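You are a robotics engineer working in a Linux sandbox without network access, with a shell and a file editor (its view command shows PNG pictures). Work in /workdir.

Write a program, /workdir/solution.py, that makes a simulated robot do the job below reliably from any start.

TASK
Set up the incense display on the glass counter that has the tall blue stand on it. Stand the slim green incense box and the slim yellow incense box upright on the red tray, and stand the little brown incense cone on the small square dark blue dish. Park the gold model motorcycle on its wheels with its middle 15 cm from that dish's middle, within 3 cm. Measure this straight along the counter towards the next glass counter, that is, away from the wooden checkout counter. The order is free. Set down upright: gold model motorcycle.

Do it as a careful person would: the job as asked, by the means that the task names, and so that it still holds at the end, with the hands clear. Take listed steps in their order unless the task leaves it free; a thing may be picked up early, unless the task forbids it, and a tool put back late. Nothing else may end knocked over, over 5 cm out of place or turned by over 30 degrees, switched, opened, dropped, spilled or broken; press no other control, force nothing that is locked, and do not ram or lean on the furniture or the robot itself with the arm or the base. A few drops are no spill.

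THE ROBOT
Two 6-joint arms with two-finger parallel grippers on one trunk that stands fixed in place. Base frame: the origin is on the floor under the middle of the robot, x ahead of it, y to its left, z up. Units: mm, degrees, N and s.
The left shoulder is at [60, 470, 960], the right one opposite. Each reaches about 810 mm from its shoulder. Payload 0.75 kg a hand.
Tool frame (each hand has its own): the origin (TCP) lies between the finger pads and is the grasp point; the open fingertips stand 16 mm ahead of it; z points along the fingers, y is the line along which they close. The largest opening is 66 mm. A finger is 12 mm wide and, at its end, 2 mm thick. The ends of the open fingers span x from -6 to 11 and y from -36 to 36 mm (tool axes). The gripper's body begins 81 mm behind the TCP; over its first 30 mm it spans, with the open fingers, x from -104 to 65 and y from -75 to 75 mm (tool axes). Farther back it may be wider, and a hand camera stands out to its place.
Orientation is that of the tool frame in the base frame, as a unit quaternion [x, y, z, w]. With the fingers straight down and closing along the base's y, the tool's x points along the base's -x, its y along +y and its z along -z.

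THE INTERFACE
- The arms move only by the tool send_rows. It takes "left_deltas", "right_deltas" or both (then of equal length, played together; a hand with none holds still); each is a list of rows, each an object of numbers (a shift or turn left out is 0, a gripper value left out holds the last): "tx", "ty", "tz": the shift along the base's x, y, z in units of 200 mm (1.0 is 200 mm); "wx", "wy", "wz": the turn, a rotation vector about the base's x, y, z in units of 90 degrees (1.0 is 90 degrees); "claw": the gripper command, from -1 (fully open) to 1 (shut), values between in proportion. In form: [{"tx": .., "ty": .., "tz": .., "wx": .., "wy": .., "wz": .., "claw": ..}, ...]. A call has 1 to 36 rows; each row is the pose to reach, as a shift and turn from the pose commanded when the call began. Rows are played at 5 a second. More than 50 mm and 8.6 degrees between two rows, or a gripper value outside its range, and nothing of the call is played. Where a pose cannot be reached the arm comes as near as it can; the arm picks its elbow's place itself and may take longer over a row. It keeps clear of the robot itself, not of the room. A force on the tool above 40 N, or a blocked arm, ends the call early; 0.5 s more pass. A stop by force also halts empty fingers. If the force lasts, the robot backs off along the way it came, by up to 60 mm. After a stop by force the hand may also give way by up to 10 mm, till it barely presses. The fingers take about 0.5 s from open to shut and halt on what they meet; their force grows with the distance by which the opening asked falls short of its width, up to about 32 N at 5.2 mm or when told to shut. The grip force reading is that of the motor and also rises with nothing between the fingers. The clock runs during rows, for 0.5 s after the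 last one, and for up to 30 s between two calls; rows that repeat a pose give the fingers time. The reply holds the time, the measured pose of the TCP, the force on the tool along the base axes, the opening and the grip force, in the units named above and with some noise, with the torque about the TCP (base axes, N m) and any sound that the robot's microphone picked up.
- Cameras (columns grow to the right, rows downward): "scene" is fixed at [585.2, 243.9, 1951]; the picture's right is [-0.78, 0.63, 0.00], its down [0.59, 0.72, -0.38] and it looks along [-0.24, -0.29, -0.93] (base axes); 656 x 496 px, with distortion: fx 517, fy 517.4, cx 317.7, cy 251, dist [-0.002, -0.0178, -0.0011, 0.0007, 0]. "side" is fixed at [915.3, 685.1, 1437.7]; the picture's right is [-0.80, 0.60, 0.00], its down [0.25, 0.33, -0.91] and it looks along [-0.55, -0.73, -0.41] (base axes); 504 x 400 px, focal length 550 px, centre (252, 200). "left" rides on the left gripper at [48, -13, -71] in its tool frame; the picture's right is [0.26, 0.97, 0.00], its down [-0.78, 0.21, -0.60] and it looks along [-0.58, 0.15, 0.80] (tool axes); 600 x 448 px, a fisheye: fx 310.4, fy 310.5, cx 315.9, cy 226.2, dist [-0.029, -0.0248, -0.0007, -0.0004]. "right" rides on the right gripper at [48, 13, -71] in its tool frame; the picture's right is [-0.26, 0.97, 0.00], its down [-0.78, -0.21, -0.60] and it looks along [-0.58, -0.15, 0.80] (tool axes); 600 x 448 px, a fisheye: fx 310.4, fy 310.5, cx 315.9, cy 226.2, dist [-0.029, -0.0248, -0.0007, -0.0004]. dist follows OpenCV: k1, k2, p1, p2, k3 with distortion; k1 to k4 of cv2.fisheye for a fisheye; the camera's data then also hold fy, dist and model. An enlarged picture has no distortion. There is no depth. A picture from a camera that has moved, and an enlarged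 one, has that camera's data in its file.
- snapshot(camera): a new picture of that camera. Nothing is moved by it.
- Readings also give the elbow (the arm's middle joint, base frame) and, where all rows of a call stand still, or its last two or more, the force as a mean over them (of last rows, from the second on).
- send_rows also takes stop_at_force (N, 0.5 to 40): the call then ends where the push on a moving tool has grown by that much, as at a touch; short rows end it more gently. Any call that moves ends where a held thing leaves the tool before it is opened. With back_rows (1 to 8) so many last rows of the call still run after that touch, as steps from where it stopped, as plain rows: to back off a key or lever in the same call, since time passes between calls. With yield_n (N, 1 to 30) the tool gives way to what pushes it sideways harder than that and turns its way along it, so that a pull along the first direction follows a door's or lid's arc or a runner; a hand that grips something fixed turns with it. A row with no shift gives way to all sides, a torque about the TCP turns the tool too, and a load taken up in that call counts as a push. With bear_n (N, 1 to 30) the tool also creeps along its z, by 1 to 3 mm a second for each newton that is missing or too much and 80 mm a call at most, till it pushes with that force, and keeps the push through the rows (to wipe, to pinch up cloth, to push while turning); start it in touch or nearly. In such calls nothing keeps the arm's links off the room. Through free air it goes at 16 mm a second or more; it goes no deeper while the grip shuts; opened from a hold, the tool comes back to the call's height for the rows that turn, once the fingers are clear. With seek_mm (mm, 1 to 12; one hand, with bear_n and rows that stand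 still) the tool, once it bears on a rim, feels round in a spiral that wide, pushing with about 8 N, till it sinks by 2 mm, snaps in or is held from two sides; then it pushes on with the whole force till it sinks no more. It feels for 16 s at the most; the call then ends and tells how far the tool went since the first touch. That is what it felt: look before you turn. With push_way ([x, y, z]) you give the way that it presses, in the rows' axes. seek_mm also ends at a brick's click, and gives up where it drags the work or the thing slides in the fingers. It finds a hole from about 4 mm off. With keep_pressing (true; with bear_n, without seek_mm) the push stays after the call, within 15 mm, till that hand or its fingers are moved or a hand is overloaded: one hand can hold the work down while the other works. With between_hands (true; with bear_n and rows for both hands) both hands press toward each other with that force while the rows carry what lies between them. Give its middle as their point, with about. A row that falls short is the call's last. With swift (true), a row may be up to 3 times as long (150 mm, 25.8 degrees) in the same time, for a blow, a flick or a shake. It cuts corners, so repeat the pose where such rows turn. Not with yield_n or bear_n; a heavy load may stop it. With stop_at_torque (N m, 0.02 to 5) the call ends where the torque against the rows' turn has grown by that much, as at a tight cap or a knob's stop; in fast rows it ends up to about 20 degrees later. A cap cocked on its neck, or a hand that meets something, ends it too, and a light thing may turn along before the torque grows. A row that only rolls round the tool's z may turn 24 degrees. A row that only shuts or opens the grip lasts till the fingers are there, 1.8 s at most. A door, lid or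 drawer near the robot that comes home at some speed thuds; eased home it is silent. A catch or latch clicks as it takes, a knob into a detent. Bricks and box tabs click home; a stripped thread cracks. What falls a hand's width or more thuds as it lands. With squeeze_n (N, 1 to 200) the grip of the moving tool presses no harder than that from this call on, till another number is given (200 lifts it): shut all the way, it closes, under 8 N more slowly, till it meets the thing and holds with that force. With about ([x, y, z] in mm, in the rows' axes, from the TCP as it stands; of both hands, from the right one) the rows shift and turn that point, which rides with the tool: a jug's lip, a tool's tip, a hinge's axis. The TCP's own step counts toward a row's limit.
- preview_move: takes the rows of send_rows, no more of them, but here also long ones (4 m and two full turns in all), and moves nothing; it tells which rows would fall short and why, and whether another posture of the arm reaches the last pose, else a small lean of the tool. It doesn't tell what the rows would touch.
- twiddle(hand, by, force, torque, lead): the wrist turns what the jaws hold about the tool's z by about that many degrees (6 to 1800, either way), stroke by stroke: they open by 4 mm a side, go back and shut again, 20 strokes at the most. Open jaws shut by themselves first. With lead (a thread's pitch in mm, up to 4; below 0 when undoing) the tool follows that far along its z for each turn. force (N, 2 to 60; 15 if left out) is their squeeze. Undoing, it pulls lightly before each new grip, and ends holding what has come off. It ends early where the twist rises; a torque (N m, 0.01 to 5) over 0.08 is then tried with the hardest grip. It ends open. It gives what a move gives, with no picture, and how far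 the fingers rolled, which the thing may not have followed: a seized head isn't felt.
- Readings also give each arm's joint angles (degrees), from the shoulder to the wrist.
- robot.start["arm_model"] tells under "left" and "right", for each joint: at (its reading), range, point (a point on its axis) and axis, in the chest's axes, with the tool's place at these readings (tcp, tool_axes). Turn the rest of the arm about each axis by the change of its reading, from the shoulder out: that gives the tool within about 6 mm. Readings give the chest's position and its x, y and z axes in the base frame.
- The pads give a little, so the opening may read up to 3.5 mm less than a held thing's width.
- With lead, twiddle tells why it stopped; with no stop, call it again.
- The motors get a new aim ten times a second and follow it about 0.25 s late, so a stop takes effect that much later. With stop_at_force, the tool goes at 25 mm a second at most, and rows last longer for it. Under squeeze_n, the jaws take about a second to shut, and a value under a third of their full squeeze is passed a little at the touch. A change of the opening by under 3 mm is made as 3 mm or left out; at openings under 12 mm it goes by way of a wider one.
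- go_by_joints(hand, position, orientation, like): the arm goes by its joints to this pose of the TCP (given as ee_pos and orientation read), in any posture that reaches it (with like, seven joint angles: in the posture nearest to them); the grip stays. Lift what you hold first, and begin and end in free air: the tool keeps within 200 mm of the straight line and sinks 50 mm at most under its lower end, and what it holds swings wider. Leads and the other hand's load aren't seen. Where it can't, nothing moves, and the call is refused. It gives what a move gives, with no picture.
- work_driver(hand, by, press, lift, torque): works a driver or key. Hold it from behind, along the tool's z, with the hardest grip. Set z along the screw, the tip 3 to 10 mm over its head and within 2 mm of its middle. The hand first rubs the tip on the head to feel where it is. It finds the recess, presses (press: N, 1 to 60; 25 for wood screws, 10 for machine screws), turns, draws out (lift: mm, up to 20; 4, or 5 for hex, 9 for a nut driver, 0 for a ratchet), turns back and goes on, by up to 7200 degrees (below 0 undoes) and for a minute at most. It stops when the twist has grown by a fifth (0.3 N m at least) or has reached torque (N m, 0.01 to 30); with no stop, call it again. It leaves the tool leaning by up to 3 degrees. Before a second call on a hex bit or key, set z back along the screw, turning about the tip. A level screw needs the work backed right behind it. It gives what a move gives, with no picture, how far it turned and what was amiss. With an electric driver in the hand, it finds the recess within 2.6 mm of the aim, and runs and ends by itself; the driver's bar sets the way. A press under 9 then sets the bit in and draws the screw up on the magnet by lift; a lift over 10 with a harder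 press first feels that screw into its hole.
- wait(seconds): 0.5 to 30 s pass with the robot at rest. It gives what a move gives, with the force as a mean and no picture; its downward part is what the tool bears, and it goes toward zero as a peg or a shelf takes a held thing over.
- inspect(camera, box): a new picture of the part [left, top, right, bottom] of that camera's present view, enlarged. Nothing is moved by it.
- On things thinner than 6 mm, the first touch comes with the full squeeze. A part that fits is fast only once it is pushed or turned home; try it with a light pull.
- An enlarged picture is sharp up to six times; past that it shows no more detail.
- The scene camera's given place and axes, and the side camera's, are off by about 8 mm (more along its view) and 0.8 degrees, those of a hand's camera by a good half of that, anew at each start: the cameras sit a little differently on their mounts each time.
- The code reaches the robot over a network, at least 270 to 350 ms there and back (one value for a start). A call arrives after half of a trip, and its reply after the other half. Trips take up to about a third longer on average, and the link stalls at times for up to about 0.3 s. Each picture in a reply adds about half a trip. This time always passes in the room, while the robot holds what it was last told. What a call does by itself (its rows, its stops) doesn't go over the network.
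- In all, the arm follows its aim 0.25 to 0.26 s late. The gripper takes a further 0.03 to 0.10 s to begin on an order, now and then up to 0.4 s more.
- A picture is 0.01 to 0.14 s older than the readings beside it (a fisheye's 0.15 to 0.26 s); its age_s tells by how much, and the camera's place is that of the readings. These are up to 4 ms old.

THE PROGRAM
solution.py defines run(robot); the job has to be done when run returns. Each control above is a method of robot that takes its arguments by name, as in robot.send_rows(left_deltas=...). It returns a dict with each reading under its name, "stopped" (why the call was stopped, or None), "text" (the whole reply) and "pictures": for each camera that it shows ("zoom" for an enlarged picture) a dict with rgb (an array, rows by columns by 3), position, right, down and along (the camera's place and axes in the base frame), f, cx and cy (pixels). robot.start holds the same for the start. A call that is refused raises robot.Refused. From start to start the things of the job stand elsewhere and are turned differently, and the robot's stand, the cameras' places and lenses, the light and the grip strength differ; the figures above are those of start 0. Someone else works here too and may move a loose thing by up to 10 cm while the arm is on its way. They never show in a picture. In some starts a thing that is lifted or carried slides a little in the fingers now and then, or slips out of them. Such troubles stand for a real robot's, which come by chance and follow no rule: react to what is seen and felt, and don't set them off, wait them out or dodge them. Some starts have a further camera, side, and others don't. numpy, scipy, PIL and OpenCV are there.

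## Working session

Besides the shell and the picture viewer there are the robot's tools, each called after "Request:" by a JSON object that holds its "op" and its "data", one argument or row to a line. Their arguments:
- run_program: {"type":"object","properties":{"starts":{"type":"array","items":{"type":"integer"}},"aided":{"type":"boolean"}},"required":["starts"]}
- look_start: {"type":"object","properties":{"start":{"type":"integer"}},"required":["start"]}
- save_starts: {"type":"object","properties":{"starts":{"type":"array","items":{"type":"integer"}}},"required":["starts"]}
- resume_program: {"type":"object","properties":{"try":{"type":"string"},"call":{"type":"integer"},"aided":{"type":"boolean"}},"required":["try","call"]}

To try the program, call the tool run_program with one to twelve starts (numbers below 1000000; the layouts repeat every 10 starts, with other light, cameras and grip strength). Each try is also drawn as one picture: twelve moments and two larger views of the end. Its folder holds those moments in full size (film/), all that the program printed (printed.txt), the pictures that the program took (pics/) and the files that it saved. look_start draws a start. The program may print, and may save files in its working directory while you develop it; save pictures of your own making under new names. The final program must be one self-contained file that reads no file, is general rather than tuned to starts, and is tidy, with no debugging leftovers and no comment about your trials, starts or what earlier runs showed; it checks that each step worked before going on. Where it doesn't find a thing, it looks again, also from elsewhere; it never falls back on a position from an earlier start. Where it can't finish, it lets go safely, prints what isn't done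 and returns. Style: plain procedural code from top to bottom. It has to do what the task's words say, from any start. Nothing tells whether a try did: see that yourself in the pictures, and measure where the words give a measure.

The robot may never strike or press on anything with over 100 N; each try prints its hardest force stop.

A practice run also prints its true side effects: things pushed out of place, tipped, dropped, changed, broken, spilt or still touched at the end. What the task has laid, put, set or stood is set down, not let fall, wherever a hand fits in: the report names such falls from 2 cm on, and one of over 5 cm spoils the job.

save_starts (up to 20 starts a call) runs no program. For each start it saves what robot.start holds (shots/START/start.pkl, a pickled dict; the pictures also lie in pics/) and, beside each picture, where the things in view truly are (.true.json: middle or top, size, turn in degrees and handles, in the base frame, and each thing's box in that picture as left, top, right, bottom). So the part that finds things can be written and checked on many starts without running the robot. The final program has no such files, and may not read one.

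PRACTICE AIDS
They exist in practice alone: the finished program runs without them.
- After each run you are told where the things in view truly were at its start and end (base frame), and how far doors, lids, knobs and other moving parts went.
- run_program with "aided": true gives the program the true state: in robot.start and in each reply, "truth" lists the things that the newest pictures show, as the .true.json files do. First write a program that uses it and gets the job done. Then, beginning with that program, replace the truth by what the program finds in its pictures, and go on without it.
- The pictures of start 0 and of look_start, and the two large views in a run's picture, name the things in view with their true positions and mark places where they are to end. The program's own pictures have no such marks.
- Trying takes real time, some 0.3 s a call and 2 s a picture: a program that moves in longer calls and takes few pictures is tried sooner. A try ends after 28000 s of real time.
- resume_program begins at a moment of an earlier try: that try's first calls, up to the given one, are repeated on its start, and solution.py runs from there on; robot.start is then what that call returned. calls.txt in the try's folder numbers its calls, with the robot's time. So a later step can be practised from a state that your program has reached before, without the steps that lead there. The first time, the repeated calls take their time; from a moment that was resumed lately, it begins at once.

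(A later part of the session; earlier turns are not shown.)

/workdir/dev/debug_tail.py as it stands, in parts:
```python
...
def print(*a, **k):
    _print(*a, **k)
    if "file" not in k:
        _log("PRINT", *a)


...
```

View /workdir/runs/021_start113/film.png

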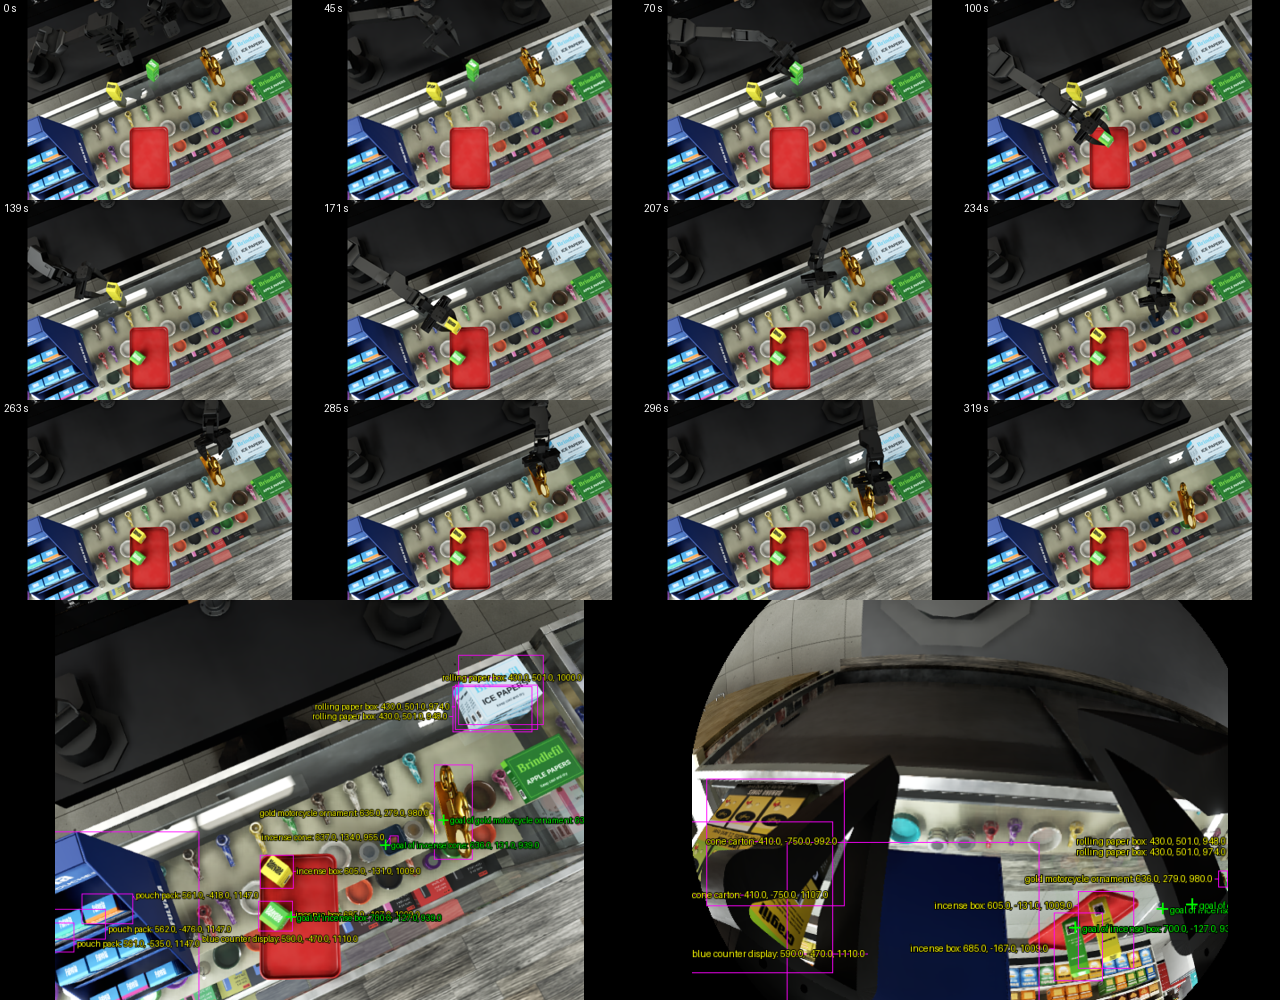

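View /workdir/runs/021_start116/film.png

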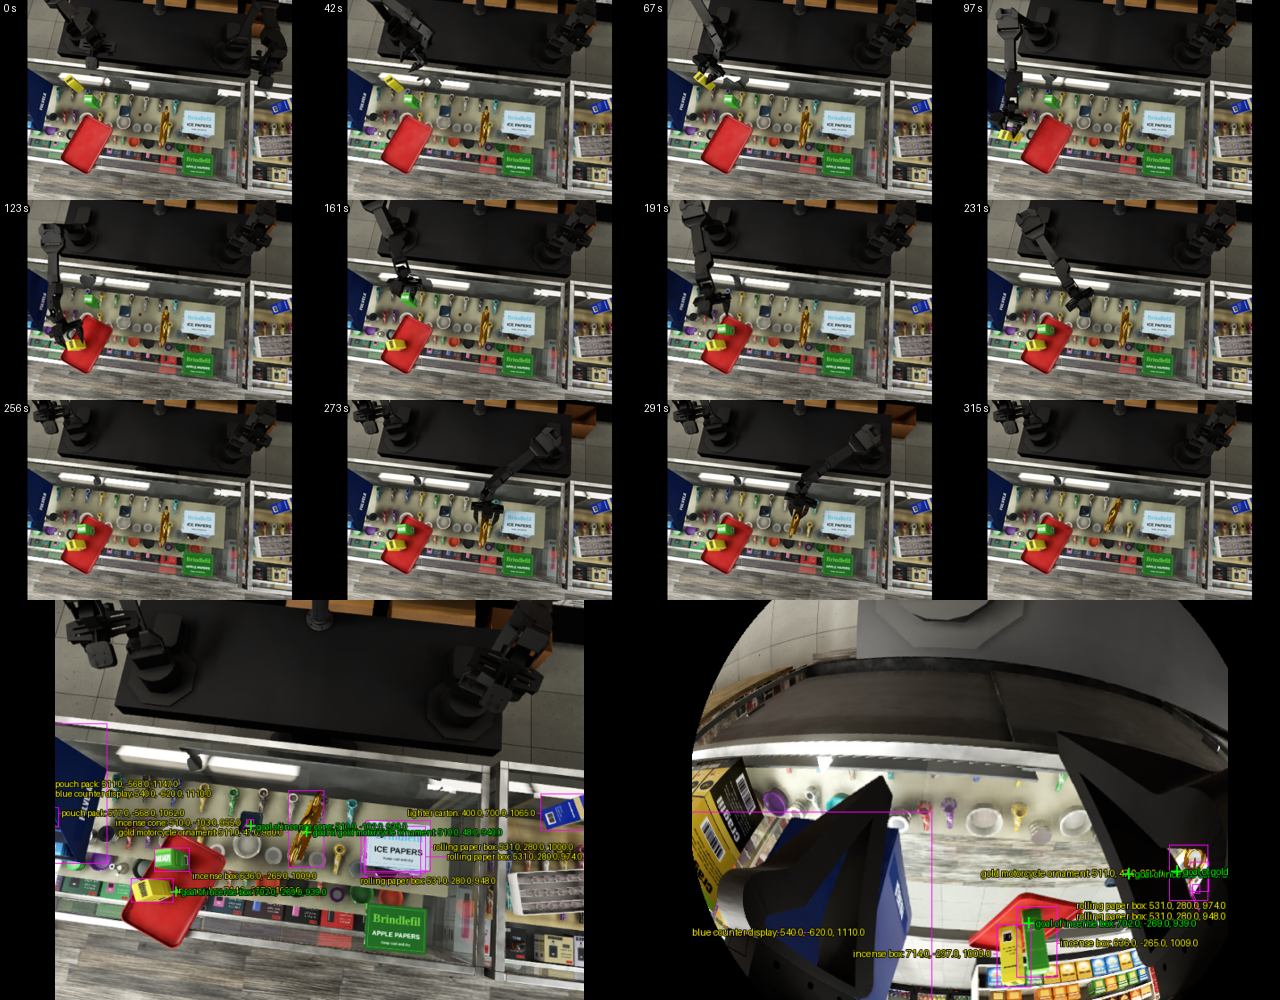

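View /workdir/runs/021_start119/film.png

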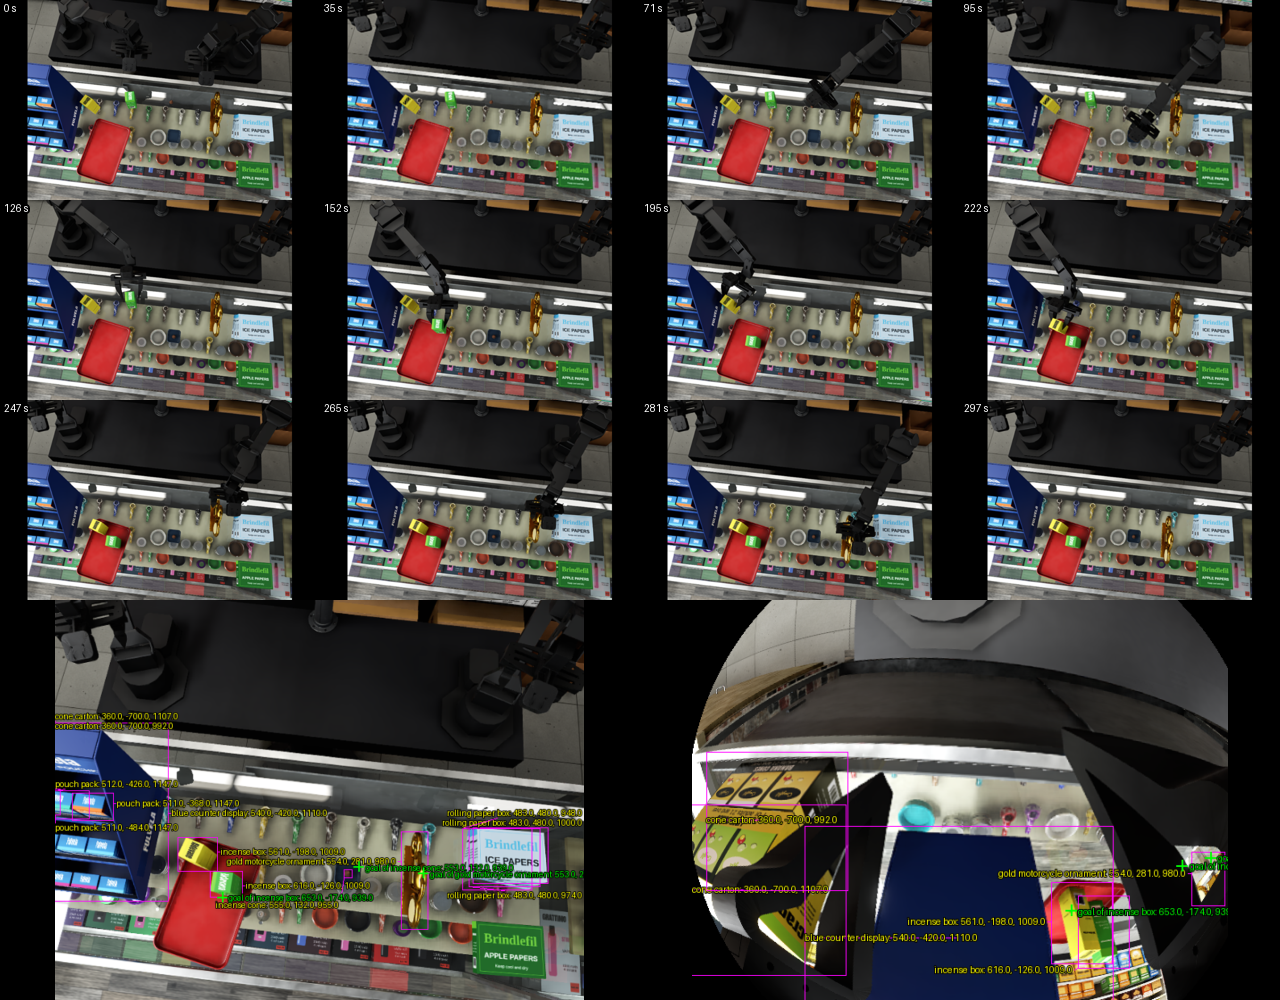

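Request:
{"op": "run_program", "data": {
  "starts": [2310,4171,5522,6083,7394,8815,9026,10437,11248,12659]
}}

```text
start 2310: the program ran to its end; ended at 299 s after 190 calls; force stops 0; side effects: none; picture: runs/022_start2310/film.png
truly, at the start (base frame, mm): incense box middle [339.0, -208.0, 1005.0], turned 29.0 degrees; rolling tray top [646.0, -81.0, 939.0], turned 77.0 degrees; incense box middle [346.0, -37.0, 1005.0], turned 131.0 degrees; incense cone middle [360.0, 167.0, 951.0], turned 28.0 degrees; incense dish top [526.0, 130.0, 939.0], turned 180.0 degrees; gold motorcycle ornament middle [394.0, 281.0, 980.0], turned 180.0 degrees; far case glass top top [595.0, -185.0, 935.0], turned 90.0 degrees; incense dish middle [526.0, 130.0, 939.0], turned 180.0 degrees; rolling tray middle [646.0, -81.0, 944.0], turned 77.0 degrees; glass pipe middle [466.0, -57.0, 729.0], turned 89.0 degrees; pouch pack middle [561.0, -418.0, 1147.0], turned 90.0 degrees; glass pipe middle [462.0, -152.0, 729.0], turned 87.0 degrees; rolling paper box middle [430.0, 514.0, 1000.0], turned 92.0 degrees; glass pipe middle [456.0, 39.0, 729.0], turned 89.0 degrees
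truly, at the end (base frame, mm): incense box middle [628.0, -73.0, 1009.0], turned 15.0 degrees; rolling tray top [647.0, -80.0, 939.0], turned 77.0 degrees; incense box middle [586.0, -155.0, 1009.0], turned 120.0 degrees; incense cone middle [523.0, 131.0, 955.0], turned -44.0 degrees; incense dish top [526.0, 130.0, 939.0], turned 180.0 degrees; gold motorcycle ornament middle [528.0, 278.0, 980.0], turned -180.0 degrees; far case glass top top [595.0, -185.0, 935.0], turned 90.0 degrees; rolling paper box middle [430.0, 514.0, 1000.0], turned 92.0 degrees; rolling paper box middle [430.0, 514.0, 974.0], turned 90.0 degrees; rolling paper box middle [430.0, 514.0, 948.0], turned 84.0 degrees; blue counter display middle [590.0, -470.0, 1110.0], turned 90.0 degrees; pouch pack middle [561.0, -418.0, 1147.0], turned 90.0 degrees; pouch pack middle [562.0, -476.0, 1147.0], turned 90.0 degrees; pouch pack middle [561.0, -535.0, 1147.0], turned 90.0 degrees; cone carton middle [410.0, -750.0, 1107.0], turned 92.0 degrees; cone carton middle [410.0, -750.0, 992.0], turned 92.0 degrees
The display is set up.

start 4171: the program ran to its end; ended at 301 s after 182 calls; force stops 0; side effects: none; picture: runs/022_start4171/film.png
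truly, at the start (base frame, mm): incense box middle [365.0, -213.0, 1005.0], turned 30.0 degrees; rolling tray top [576.0, -97.0, 939.0], turned 86.0 degrees; incense box middle [434.0, -40.0, 1005.0], turned 162.0 degrees; incense cone middle [378.0, -42.0, 951.0], turned -11.0 degrees; incense dish top [467.0, 86.0, 939.0], turned 180.0 degrees; gold motorcycle ornament middle [384.0, 212.0, 980.0], turned 180.0 degrees; far case glass top top [595.0, -85.0, 935.0], turned 90.0 degrees; incense dish middle [467.0, 86.0, 939.0], turned 180.0 degrees; rolling paper box middle [430.0, 474.0, 1000.0], turned 92.0 degrees; rolling tray middle [576.0, -97.0, 944.0], turned 86.0 degrees; pouch pack middle [561.0, -318.0, 1147.0], turned 90.0 degrees; rolling paper box middle [430.0, 474.0, 974.0], turned 90.0 degrees; blue counter display middle [590.0, -370.0, 1110.0], turned 90.0 degrees; rolling paper box middle [430.0, 474.0, 948.0], turned 84.0 degrees; pouch pack middle [562.0, -376.0, 1147.0], turned 90.0 degrees; pouch pack middle [627.0, -318.0, 1062.0], turned 90.0 degrees
truly, at the end (base frame, mm): incense box middle [574.0, -163.0, 1009.0], turned 0.0 degrees; rolling tray top [577.0, -97.0, 939.0], turned 87.0 degrees; incense box middle [559.0, -31.0, 1009.0], turned 120.0 degrees; incense cone middle [468.0, 88.0, 955.0], turned 35.0 degrees; incense dish top [467.0, 86.0, 939.0], turned 180.0 degrees; gold motorcycle ornament middle [470.0, 236.0, 980.0], turned -180.0 degrees; far case glass top top [595.0, -85.0, 935.0], turned 90.0 degrees; rolling paper box middle [430.0, 474.0, 1000.0], turned 92.0 degrees; rolling paper box middle [430.0, 474.0, 974.0], turned 90.0 degrees; cone carton middle [410.0, -650.0, 1107.0], turned 92.0 degrees; rolling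 paper box middle [430.0, 474.0, 948.0], turned 84.0 degrees; blue counter display middle [590.0, -370.0, 1110.0], turned 90.0 degrees; cone carton middle [410.0, -650.0, 992.0], turned 92.0 degrees; pouch pack middle [561.0, -435.0, 1147.0], turned 90.0 degrees; pouch pack middle [562.0, -376.0, 1147.0], turned 90.0 degrees; pouch pack middle [561.0, -318.0, 1147.0], turned 90.0 degrees
The yellow box has slid in the fingers.
The yellow box has slid in the fingers.
The display is set up.

start 5522: the program ran to its end; ended at 298 s after 197 calls; force stops 0; side effects: none; picture: runs/022_start5522/film.png
truly, at the start (base frame, mm): incense box middle [393.0, -203.0, 1005.0], turned -11.0 degrees; rolling tray top [615.0, -82.0, 939.0], turned -128.0 degrees; incense box middle [370.0, 27.0, 1005.0], turned -15.0 degrees; incense cone middle [295.0, 151.0, 951.0], turned 107.0 degrees; incense dish top [547.0, 150.0, 939.0], turned -180.0 degrees; gold motorcycle ornament middle [370.0, 261.0, 980.0], turned -180.0 degrees; far case glass top top [545.0, -235.0, 935.0], turned 90.0 degrees; blue counter display middle [540.0, -520.0, 1110.0], turned 90.0 degrees; pouch pack middle [511.0, -468.0, 1147.0], turned 90.0 degrees; pouch pack middle [512.0, -526.0, 1147.0], turned 90.0 degrees; pouch pack middle [511.0, -584.0, 1147.0], turned 90.0 degrees; pouch pack middle [577.0, -468.0, 1062.0], turned 90.0 degrees; pouch pack middle [577.0, -526.0, 1062.0], turned 90.0 degrees; pouch pack middle [579.0, -584.0, 1062.0], turned 90.0 degrees; incense dish middle [547.0, 150.0, 939.0], turned -180.0 degrees; rolling paper box middle [380.0, 515.0, 1000.0], turned 92.0 degrees
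truly, at the end (base frame, mm): incense box middle [528.0, -123.0, 1009.0], turned 30.0 degrees; rolling tray top [616.0, -81.0, 939.0], turned -128.0 degrees; incense box middle [609.0, -157.0, 1009.0], turned -60.0 degrees; incense cone middle [546.0, 151.0, 955.0], turned 88.0 degrees; incense dish top [547.0, 150.0, 939.0], turned 180.0 degrees; gold motorcycle ornament middle [548.0, 299.0, 980.0], turned -180.0 degrees; far case glass top top [545.0, -235.0, 935.0], turned 90.0 degrees; rolling paper box middle [380.0, 515.0, 1000.0], turned 92.0 degrees; rolling paper box middle [380.0, 515.0, 974.0], turned 90.0 degrees; rolling paper box middle [380.0, 515.0, 948.0], turned 84.0 degrees; blue counter display middle [540.0, -520.0, 1110.0], turned 90.0 degrees; pouch pack middle [511.0, -468.0, 1147.0], turned 90.0 degrees; pouch pack middle [512.0, -526.0, 1147.0], turned 90.0 degrees; pouch pack middle [511.0, -584.0, 1147.0], turned 90.0 degrees; pouch pack middle [577.0, -468.0, 1062.0], turned 90.0 degrees; cone carton middle [360.0, -800.0, 1107.0], turned 92.0 degrees
The display is set up.

start 6083: the program ran to its end; ended at 317 s after 194 calls; force stops 0; side effects: none; picture: runs/022_start6083/film.png
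truly, at the start (base frame, mm): incense box middle [384.0, -152.0, 1005.0], turned 59.0 degrees; rolling tray top [699.0, -127.0, 939.0], turned 158.0 degrees; incense box middle [364.0, 40.0, 1005.0], turned 27.0 degrees; incense cone middle [553.0, 90.0, 951.0], turned 152.0 degrees; incense dish top [636.0, 131.0, 939.0], turned -180.0 degrees; gold motorcycle ornament middle [446.0, 305.0, 980.0], turned -180.0 degrees; far case glass top top [595.0, -185.0, 935.0], turned 90.0 degrees; rolling paper box middle [430.0, 501.0, 1000.0], turned 92.0 degrees; rolling paper box middle [430.0, 501.0, 974.0], turned 90.0 degrees; rolling paper box middle [430.0, 501.0, 948.0], turned 84.0 degrees; incense dish middle [636.0, 131.0, 939.0], turned -180.0 degrees; glass pipe middle [454.0, 230.0, 729.0], turned 89.0 degrees; glass pipe middle [461.0, 135.0, 729.0], turned 86.0 degrees; glass pipe middle [466.0, -56.0, 729.0], turned 89.0 degrees; pouch pack middle [561.0, -418.0, 1147.0], turned 90.0 degrees; glass pipe middle [462.0, -152.0, 729.0], turned 87.0 degrees
truly, at the end (base frame, mm): incense box middle [684.0, -168.0, 1009.0], turned 120.0 degrees; rolling tray top [700.0, -126.0, 939.0], turned 157.0 degrees; incense box middle [606.0, -130.0, 1009.0], turned 30.0 degrees; incense cone middle [637.0, 132.0, 955.0], turned 155.0 degrees; incense dish top [636.0, 131.0, 939.0], turned -180.0 degrees; gold motorcycle ornament middle [636.0, 277.0, 980.0], turned 165.0 degrees; far case glass top top [595.0, -185.0, 935.0], turned 90.0 degrees; rolling paper box middle [430.0, 501.0, 1000.0], turned 92.0 degrees; rolling paper box middle [430.0, 501.0, 974.0], turned 90.0 degrees; rolling paper box middle [430.0, 501.0, 948.0], turned 84.0 degrees; blue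 counter display middle [590.0, -470.0, 1110.0], turned 90.0 degrees; pouch pack middle [561.0, -418.0, 1147.0], turned 90.0 degrees; pouch pack middle [562.0, -476.0, 1147.0], turned 90.0 degrees; pouch pack middle [561.0, -534.0, 1147.0], turned 90.0 degrees; cone carton middle [410.0, -750.0, 1107.0], turned 92.0 degrees; cone carton middle [410.0, -750.0, 992.0], turned 92.0 degrees
The display is set up.

start 7394: the program ran to its end; ended at 325 s after 191 calls; force stops 0; side effects: none; picture: runs/022_start7394/film.png
truly, at the start (base frame, mm): incense box middle [313.0, -125.0, 1005.0], turned -14.0 degrees; rolling tray top [581.0, -51.0, 939.0], turned -83.0 degrees; incense box middle [323.0, 43.0, 1005.0], turned 175.0 degrees; incense cone middle [386.0, 162.0, 951.0], turned -93.0 degrees; incense dish top [549.0, 164.0, 939.0], turned 180.0 degrees; gold motorcycle ornament middle [442.0, 292.0, 980.0], turned 180.0 degrees; far case glass top top [545.0, -35.0, 935.0], turned 90.0 degrees; pouch pack middle [511.0, -268.0, 1147.0], turned 90.0 degrees; incense dish middle [549.0, 164.0, 939.0], turned 180.0 degrees; blue counter display middle [540.0, -320.0, 1110.0], turned 90.0 degrees; pouch pack middle [512.0, -326.0, 1147.0], turned 90.0 degrees; rolling tray middle [581.0, -51.0, 944.0], turned -83.0 degrees; pouch pack middle [577.0, -268.0, 1062.0], turned 90.0 degrees; pouch pack middle [511.0, -385.0, 1147.0], turned 90.0 degrees; pouch pack middle [577.0, -326.0, 1062.0], turned 90.0 degrees; glass pipe middle [406.0, 189.0, 729.0], turned 89.0 degrees
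truly, at the end (base frame, mm): incense box middle [532.0, 6.0, 1009.0], turned 46.0 degrees; rolling tray top [581.0, -51.0, 939.0], turned -83.0 degrees; incense box middle [549.0, -122.0, 1009.0], turned 90.0 degrees; incense cone middle [550.0, 164.0, 955.0], turned -82.0 degrees; incense dish top [549.0, 164.0, 939.0], turned 180.0 degrees; gold motorcycle ornament middle [551.0, 314.0, 980.0], turned -180.0 degrees; far case glass top top [545.0, -35.0, 935.0], turned 90.0 degrees; cone carton middle [360.0, -600.0, 1107.0], turned 92.0 degrees; cone carton middle [360.0, -600.0, 992.0], turned 92.0 degrees; blue counter display middle [540.0, -320.0, 1110.0], turned 90.0 degrees; rolling paper box middle [420.0, 580.0, 1000.0], turned 92.0 degrees; rolling paper box middle [420.0, 580.0, 974.0], turned 90.0 degrees; pouch pack middle [511.0, -385.0, 1147.0], turned 90.0 degrees; pouch pack middle [512.0, -326.0, 1147.0], turned 90.0 degrees; rolling paper box middle [420.0, 580.0, 948.0], turned 84.0 degrees; pouch pack middle [511.0, -268.0, 1147.0], turned 90.0 degrees
The display is set up.

start 8815: the program ran to its end; ended at 300 s after 177 calls; force stops 0; side effects: none; picture: runs/022_start8815/film.png
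truly, at the start (base frame, mm): incense box middle [400.0, -283.0, 1005.0], turned -180.0 degrees; rolling tray top [596.0, -91.0, 939.0], turned 80.0 degrees; incense box middle [392.0, -198.0, 1005.0], turned -4.0 degrees; incense cone middle [371.0, 13.0, 951.0], turned 180.0 degrees; incense dish top [455.0, 147.0, 939.0], turned -180.0 degrees; gold motorcycle ornament middle [439.0, 228.0, 980.0], turned -180.0 degrees; far case glass top top [595.0, -185.0, 935.0], turned 90.0 degrees; incense dish middle [455.0, 147.0, 939.0], turned -180.0 degrees; rolling tray middle [596.0, -91.0, 944.0], turned 80.0 degrees; blue counter display middle [590.0, -470.0, 1110.0], turned 90.0 degrees; pouch pack middle [627.0, -418.0, 1062.0], turned 90.0 degrees; rolling paper box middle [430.0, 479.0, 1000.0], turned 92.0 degrees; rolling paper box middle [430.0, 479.0, 974.0], turned 90.0 degrees; glass pipe middle [462.0, -152.0, 729.0], turned 87.0 degrees; rolling paper box middle [430.0, 479.0, 948.0], turned 84.0 degrees; glass pipe middle [456.0, -247.0, 729.0], turned 90.0 degrees
truly, at the end (base frame, mm): incense box middle [563.0, -148.0, 1009.0], turned -150.0 degrees; rolling tray top [596.0, -91.0, 939.0], turned 80.0 degrees; incense box middle [582.0, -67.0, 1009.0], turned 31.0 degrees; incense cone middle [455.0, 147.0, 955.0], turned -90.0 degrees; incense dish top [455.0, 147.0, 939.0], turned -180.0 degrees; gold motorcycle ornament middle [453.0, 297.0, 980.0], turned -180.0 degrees; far case glass top top [595.0, -185.0, 935.0], turned 90.0 degrees; rolling paper box middle [430.0, 479.0, 1000.0], turned 92.0 degrees; rolling paper box middle [430.0, 479.0, 974.0], turned 90.0 degrees; rolling paper box middle [430.0, 479.0, 948.0], turned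 84.0 degrees; blue counter display middle [590.0, -470.0, 1110.0], turned 90.0 degrees; cone carton middle [410.0, -750.0, 1107.0], turned 92.0 degrees; cone carton middle [410.0, -750.0, 992.0], turned 92.0 degrees
The display is set up.

start 9026: the program ran to its end; ended at 317 s after 190 calls; force stops 0; side effects: none; picture: runs/022_start9026/film.png
truly, at the start (base frame, mm): incense box middle [412.0, -374.0, 1005.0], turned -42.0 degrees; rolling tray top [701.0, -269.0, 939.0], turned 160.0 degrees; incense box middle [494.0, -264.0, 1005.0], turned -85.0 degrees; incense cone middle [517.0, -23.0, 951.0], turned 71.0 degrees; incense dish top [510.0, -102.0, 939.0], turned 180.0 degrees; gold motorcycle ornament middle [567.0, 113.0, 980.0], turned 180.0 degrees; far case glass top top [545.0, -335.0, 935.0], turned 90.0 degrees; lighter carton middle [400.0, 700.0, 1065.0], turned 110.0 degrees; incense dish middle [510.0, -102.0, 939.0], turned 180.0 degrees; glass taster middle [582.0, 579.0, 1034.0], turned 100.0 degrees; glass taster middle [578.0, 605.0, 1034.0], turned 100.0 degrees; rolling paper box middle [531.0, 280.0, 1000.0], turned 92.0 degrees; glass taster middle [573.0, 631.0, 1034.0], turned 100.0 degrees; glass taster middle [568.0, 658.0, 1034.0], turned 100.0 degrees; rolling paper box middle [531.0, 280.0, 974.0], turned 90.0 degrees; glass taster middle [612.0, 584.0, 1034.0], turned 100.0 degrees
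truly, at the end (base frame, mm): incense box middle [715.0, -294.0, 1009.0], turned 30.0 degrees; rolling tray top [702.0, -269.0, 939.0], turned 160.0 degrees; incense box middle [634.0, -267.0, 1009.0], turned -75.0 degrees; incense cone middle [509.0, -104.0, 955.0], turned 74.0 degrees; incense dish top [510.0, -102.0, 939.0], turned 180.0 degrees; gold motorcycle ornament middle [512.0, 47.0, 980.0], turned 165.0 degrees; far case glass top top [545.0, -335.0, 935.0], turned 90.0 degrees; blue counter display middle [540.0, -620.0, 1110.0], turned 90.0 degrees; pouch pack middle [511.0, -568.0, 1147.0], turned 90.0 degrees; pouch pack middle [512.0, -626.0, 1147.0], turned 90.0 degrees; rolling paper box middle [531.0, 280.0, 1000.0], turned 92.0 degrees; pouch pack middle [511.0, -685.0, 1147.0], turned 90.0 degrees; rolling paper box middle [531.0, 280.0, 974.0], turned 90.0 degrees; pouch pack middle [577.0, -568.0, 1062.0], turned 90.0 degrees; rolling paper box middle [531.0, 280.0, 948.0], turned 84.0 degrees
The display is set up.

start 10437: the program ran to its end; ended at 315 s after 208 calls; force stops 0; side effects: none; picture: runs/022_start10437/film.png
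truly, at the start (base frame, mm): incense box middle [423.0, -231.0, 1005.0], turned -28.0 degrees; rolling tray top [633.0, -75.0, 939.0], turned -92.0 degrees; incense box middle [298.0, -49.0, 1005.0], turned -97.0 degrees; incense cone middle [289.0, 144.0, 951.0], turned -52.0 degrees; incense dish top [599.0, 152.0, 939.0], turned 180.0 degrees; gold motorcycle ornament middle [338.0, 230.0, 980.0], turned 180.0 degrees; far case glass top top [545.0, -135.0, 935.0], turned 90.0 degrees; incense dish middle [599.0, 152.0, 939.0], turned 180.0 degrees; pouch pack middle [511.0, -368.0, 1147.0], turned 90.0 degrees; blue counter display middle [540.0, -420.0, 1110.0], turned 90.0 degrees; rolling paper box middle [380.0, 528.0, 1000.0], turned 92.0 degrees; rolling paper box middle [380.0, 528.0, 974.0], turned 90.0 degrees; rolling tray middle [633.0, -75.0, 944.0], turned -92.0 degrees; pouch pack middle [512.0, -426.0, 1147.0], turned 90.0 degrees; pouch pack middle [577.0, -368.0, 1062.0], turned 90.0 degrees; rolling paper box middle [380.0, 528.0, 948.0], turned 84.0 degrees
truly, at the end (base frame, mm): incense box middle [590.0, -160.0, 1009.0], turned 14.0 degrees; rolling tray top [633.0, -75.0, 939.0], turned -91.0 degrees; incense box middle [613.0, -53.0, 1009.0], turned -75.0 degrees; incense cone middle [599.0, 154.0, 955.0], turned -112.0 degrees; incense dish top [599.0, 152.0, 939.0], turned 180.0 degrees; gold motorcycle ornament middle [600.0, 302.0, 980.0], turned -180.0 degrees; far case glass top top [545.0, -135.0, 935.0], turned 90.0 degrees; rolling paper box middle [380.0, 528.0, 1000.0], turned 92.0 degrees; rolling paper box middle [380.0, 528.0, 974.0], turned 90.0 degrees; blue counter display middle [540.0, -420.0, 1110.0], turned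 90.0 degrees; rolling paper box middle [380.0, 528.0, 948.0], turned 84.0 degrees; cone carton middle [360.0, -700.0, 1107.0], turned 92.0 degrees; pouch pack middle [512.0, -426.0, 1147.0], turned 90.0 degrees; pouch pack middle [511.0, -368.0, 1147.0], turned 90.0 degrees; pouch pack middle [511.0, -485.0, 1147.0], turned 90.0 degrees; cone carton middle [360.0, -700.0, 992.0], turned 92.0 degrees
The display is set up.

start 11248: the program ran to its end; ended at 314 s after 185 calls; force stops 0; side effects: none; picture: runs/022_start11248/film.png
truly, at the start (base frame, mm): incense box middle [369.0, -225.0, 1005.0], turned 158.0 degrees; rolling tray top [548.0, -79.0, 939.0], turned -121.0 degrees; incense box middle [293.0, 67.0, 1005.0], turned 58.0 degrees; incense cone middle [350.0, 242.0, 951.0], turned -144.0 degrees; incense dish top [549.0, 151.0, 939.0], turned -180.0 degrees; gold motorcycle ornament middle [406.0, 397.0, 980.0], turned -180.0 degrees; far case glass top top [545.0, -135.0, 935.0], turned 90.0 degrees; blue counter display middle [540.0, -420.0, 1110.0], turned 90.0 degrees; pouch pack middle [512.0, -426.0, 1147.0], turned 90.0 degrees; pouch pack middle [511.0, -368.0, 1147.0], turned 90.0 degrees; pouch pack middle [511.0, -484.0, 1147.0], turned 90.0 degrees; pouch pack middle [577.0, -426.0, 1062.0], turned 90.0 degrees; cone carton middle [360.0, -700.0, 1107.0], turned 92.0 degrees; pouch pack middle [577.0, -368.0, 1062.0], turned 90.0 degrees; pouch pack middle [579.0, -484.0, 1062.0], turned 90.0 degrees; incense dish middle [549.0, 151.0, 939.0], turned -180.0 degrees
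truly, at the end (base frame, mm): incense box middle [495.0, -124.0, 1009.0], turned -135.0 degrees; rolling tray top [548.0, -79.0, 939.0], turned -121.0 degrees; incense box middle [543.0, -52.0, 1009.0], turned 45.0 degrees; incense cone middle [551.0, 149.0, 955.0], turned -161.0 degrees; incense dish top [549.0, 151.0, 939.0], turned 180.0 degrees; gold motorcycle ornament middle [551.0, 300.0, 980.0], turned 180.0 degrees; far case glass top top [545.0, -135.0, 935.0], turned 90.0 degrees; rolling paper box middle [380.0, 554.0, 1000.0], turned 92.0 degrees; blue counter display middle [540.0, -420.0, 1110.0], turned 90.0 degrees; rolling paper box middle [380.0, 554.0, 974.0], turned 90.0 degrees; rolling paper box middle [380.0, 554.0, 948.0], turned 84.0 degrees; cone carton middle [360.0, -700.0, 1107.0], turned 92.0 degrees; pouch pack middle [512.0, -426.0, 1147.0], turned 90.0 degrees; pouch pack middle [511.0, -484.0, 1147.0], turned 90.0 degrees; pouch pack middle [511.0, -368.0, 1147.0], turned 90.0 degrees; cone carton middle [360.0, -700.0, 992.0], turned 92.0 degrees
The display is set up.

start 12659: the program ran to its end; ended at 276 s after 173 calls; force stops 0; side effects: none; picture: runs/022_start12659/film.png
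truly, at the start (base frame, mm): incense box middle [465.0, -256.0, 1005.0], turned -27.0 degrees; rolling tray top [653.0, -174.0, 939.0], turned 169.0 degrees; incense box middle [424.0, -80.0, 1005.0], turned 12.0 degrees; incense cone middle [391.0, 105.0, 951.0], turned -57.0 degrees; incense dish top [553.0, 132.0, 939.0], turned -180.0 degrees; gold motorcycle ornament middle [431.0, 317.0, 980.0], turned -180.0 degrees; far case glass top top [545.0, -135.0, 935.0], turned 90.0 degrees; cone carton middle [360.0, -700.0, 1107.0], turned 92.0 degrees; cone carton middle [360.0, -700.0, 992.0], turned 92.0 degrees; pouch pack middle [511.0, -484.0, 1147.0], turned 90.0 degrees; blue counter display middle [540.0, -420.0, 1110.0], turned 90.0 degrees; pouch pack middle [512.0, -426.0, 1147.0], turned 90.0 degrees; pouch pack middle [579.0, -484.0, 1062.0], turned 90.0 degrees; pouch pack middle [511.0, -368.0, 1147.0], turned 90.0 degrees; incense dish middle [553.0, 132.0, 939.0], turned -180.0 degrees; pouch pack middle [577.0, -426.0, 1062.0], turned 90.0 degrees
truly, at the end (base frame, mm): incense box middle [561.0, -200.0, 1009.0], turned -15.0 degrees; rolling tray top [653.0, -174.0, 939.0], turned 169.0 degrees; incense box middle [617.0, -127.0, 1009.0], turned 0.0 degrees; incense cone middle [555.0, 131.0, 955.0], turned -45.0 degrees; incense dish top [553.0, 132.0, 939.0], turned -180.0 degrees; gold motorcycle ornament middle [552.0, 279.0, 980.0], turned 180.0 degrees; far case glass top top [545.0, -135.0, 935.0], turned 90.0 degrees; blue counter display middle [540.0, -420.0, 1110.0], turned 90.0 degrees; cone carton middle [360.0, -700.0, 1107.0], turned 92.0 degrees; pouch pack middle [512.0, -426.0, 1147.0], turned 90.0 degrees; pouch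 pack middle [511.0, -484.0, 1147.0], turned 90.0 degrees; pouch pack middle [511.0, -368.0, 1147.0], turned 90.0 degrees; rolling paper box middle [483.0, 480.0, 1000.0], turned 92.0 degrees; rolling paper box middle [483.0, 480.0, 974.0], turned 90.0 degrees; cone carton middle [360.0, -700.0, 992.0], turned 92.0 degrees; rolling paper box middle [483.0, 480.0, 948.0], turned 84.0 degrees
The display is set up.
```

```bash
cd /workdir && md5sum solution.py solution_v5.py && python -c "import ast;ast.parse(open('solution.py').read());print('parses')" && grep -nE "truth|open\(|pickle|np\.load|imread|imwrite|\.save\(" solution.py; for d in runs/020_* runs/021_* runs/022_*; do echo "$d: $(tr '\n' '|' < $d/printed.txt)"; done
```

```text
b9ef33dc7cedeb8e666ad2e96f2b91ea  solution.py
b9ef33dc7cedeb8e666ad2e96f2b91ea  solution_v5.py
parses
runs/020_start100: The green box has slid in the fingers.|The display is set up.|
runs/020_start101: The display is set up.|
runs/020_start102: The display is set up.|
runs/020_start104: The yellow box has slid in the fingers.|The display is set up.|
runs/020_start105: The display is set up.|
runs/020_start107: The yellow box has slid in the fingers.|The yellow box has slid in the fingers.|The display is set up.|
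runs/020_start108: Trying again: the cone isn't where it was|The motorcycle has slid in the fingers.|The display is set up.|
runs/021_start113: The display is set up.|
runs/021_start116: The green box has slid in the fingers.|The display is set up.|
runs/021_start119: The display is set up.|
runs/022_start10437: The display is set up.|
runs/022_start11248: The display is set up.|
runs/022_start12659: The display is set up.|
runs/022_start2310: The display is set up.|
runs/022_start4171: The yellow box has slid in the fingers.|The yellow box has slid in the fingers.|The display is set up.|
runs/022_start5522: The display is set up.|
runs/022_start6083: The display is set up.|
runs/022_start7394: The display is set up.|
runs/022_start8815: The display is set up.|
runs/022_start9026: The display is set up.|
```

View /workdir/runs/022_start4171/film.png

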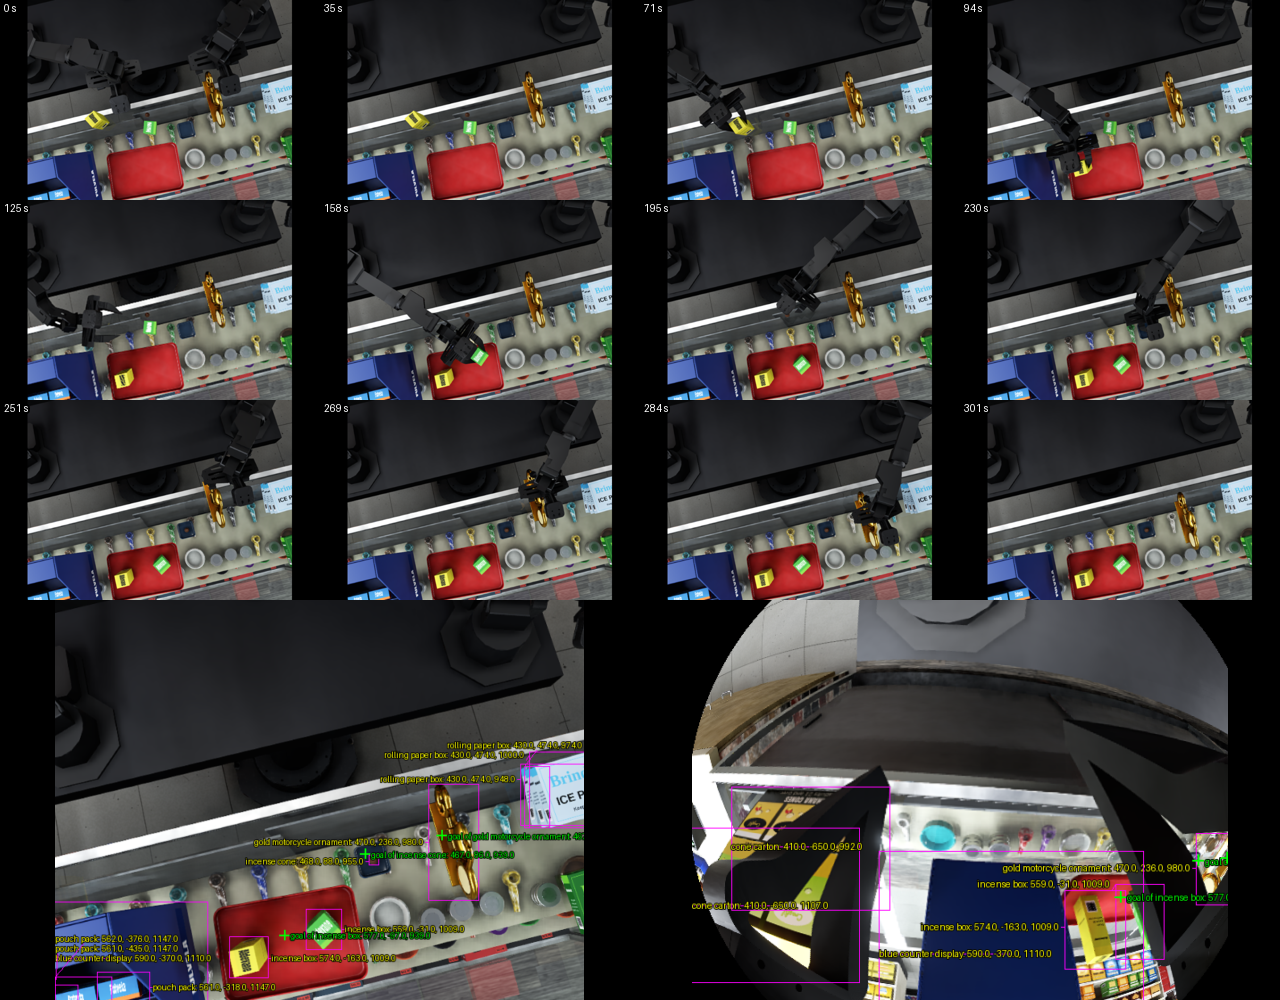

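View /workdir/runs/022_start7394/film.png

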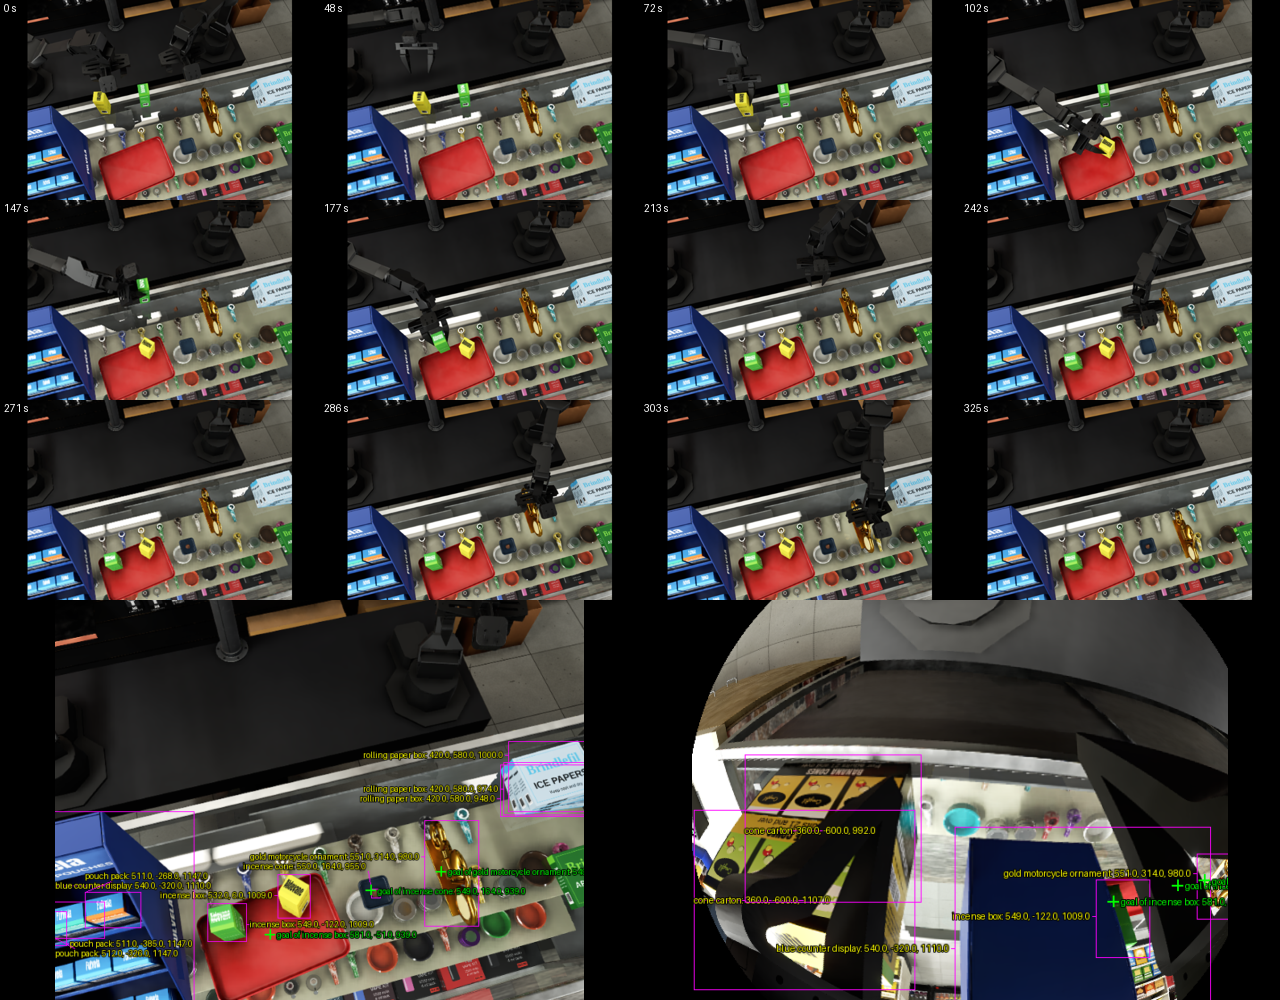

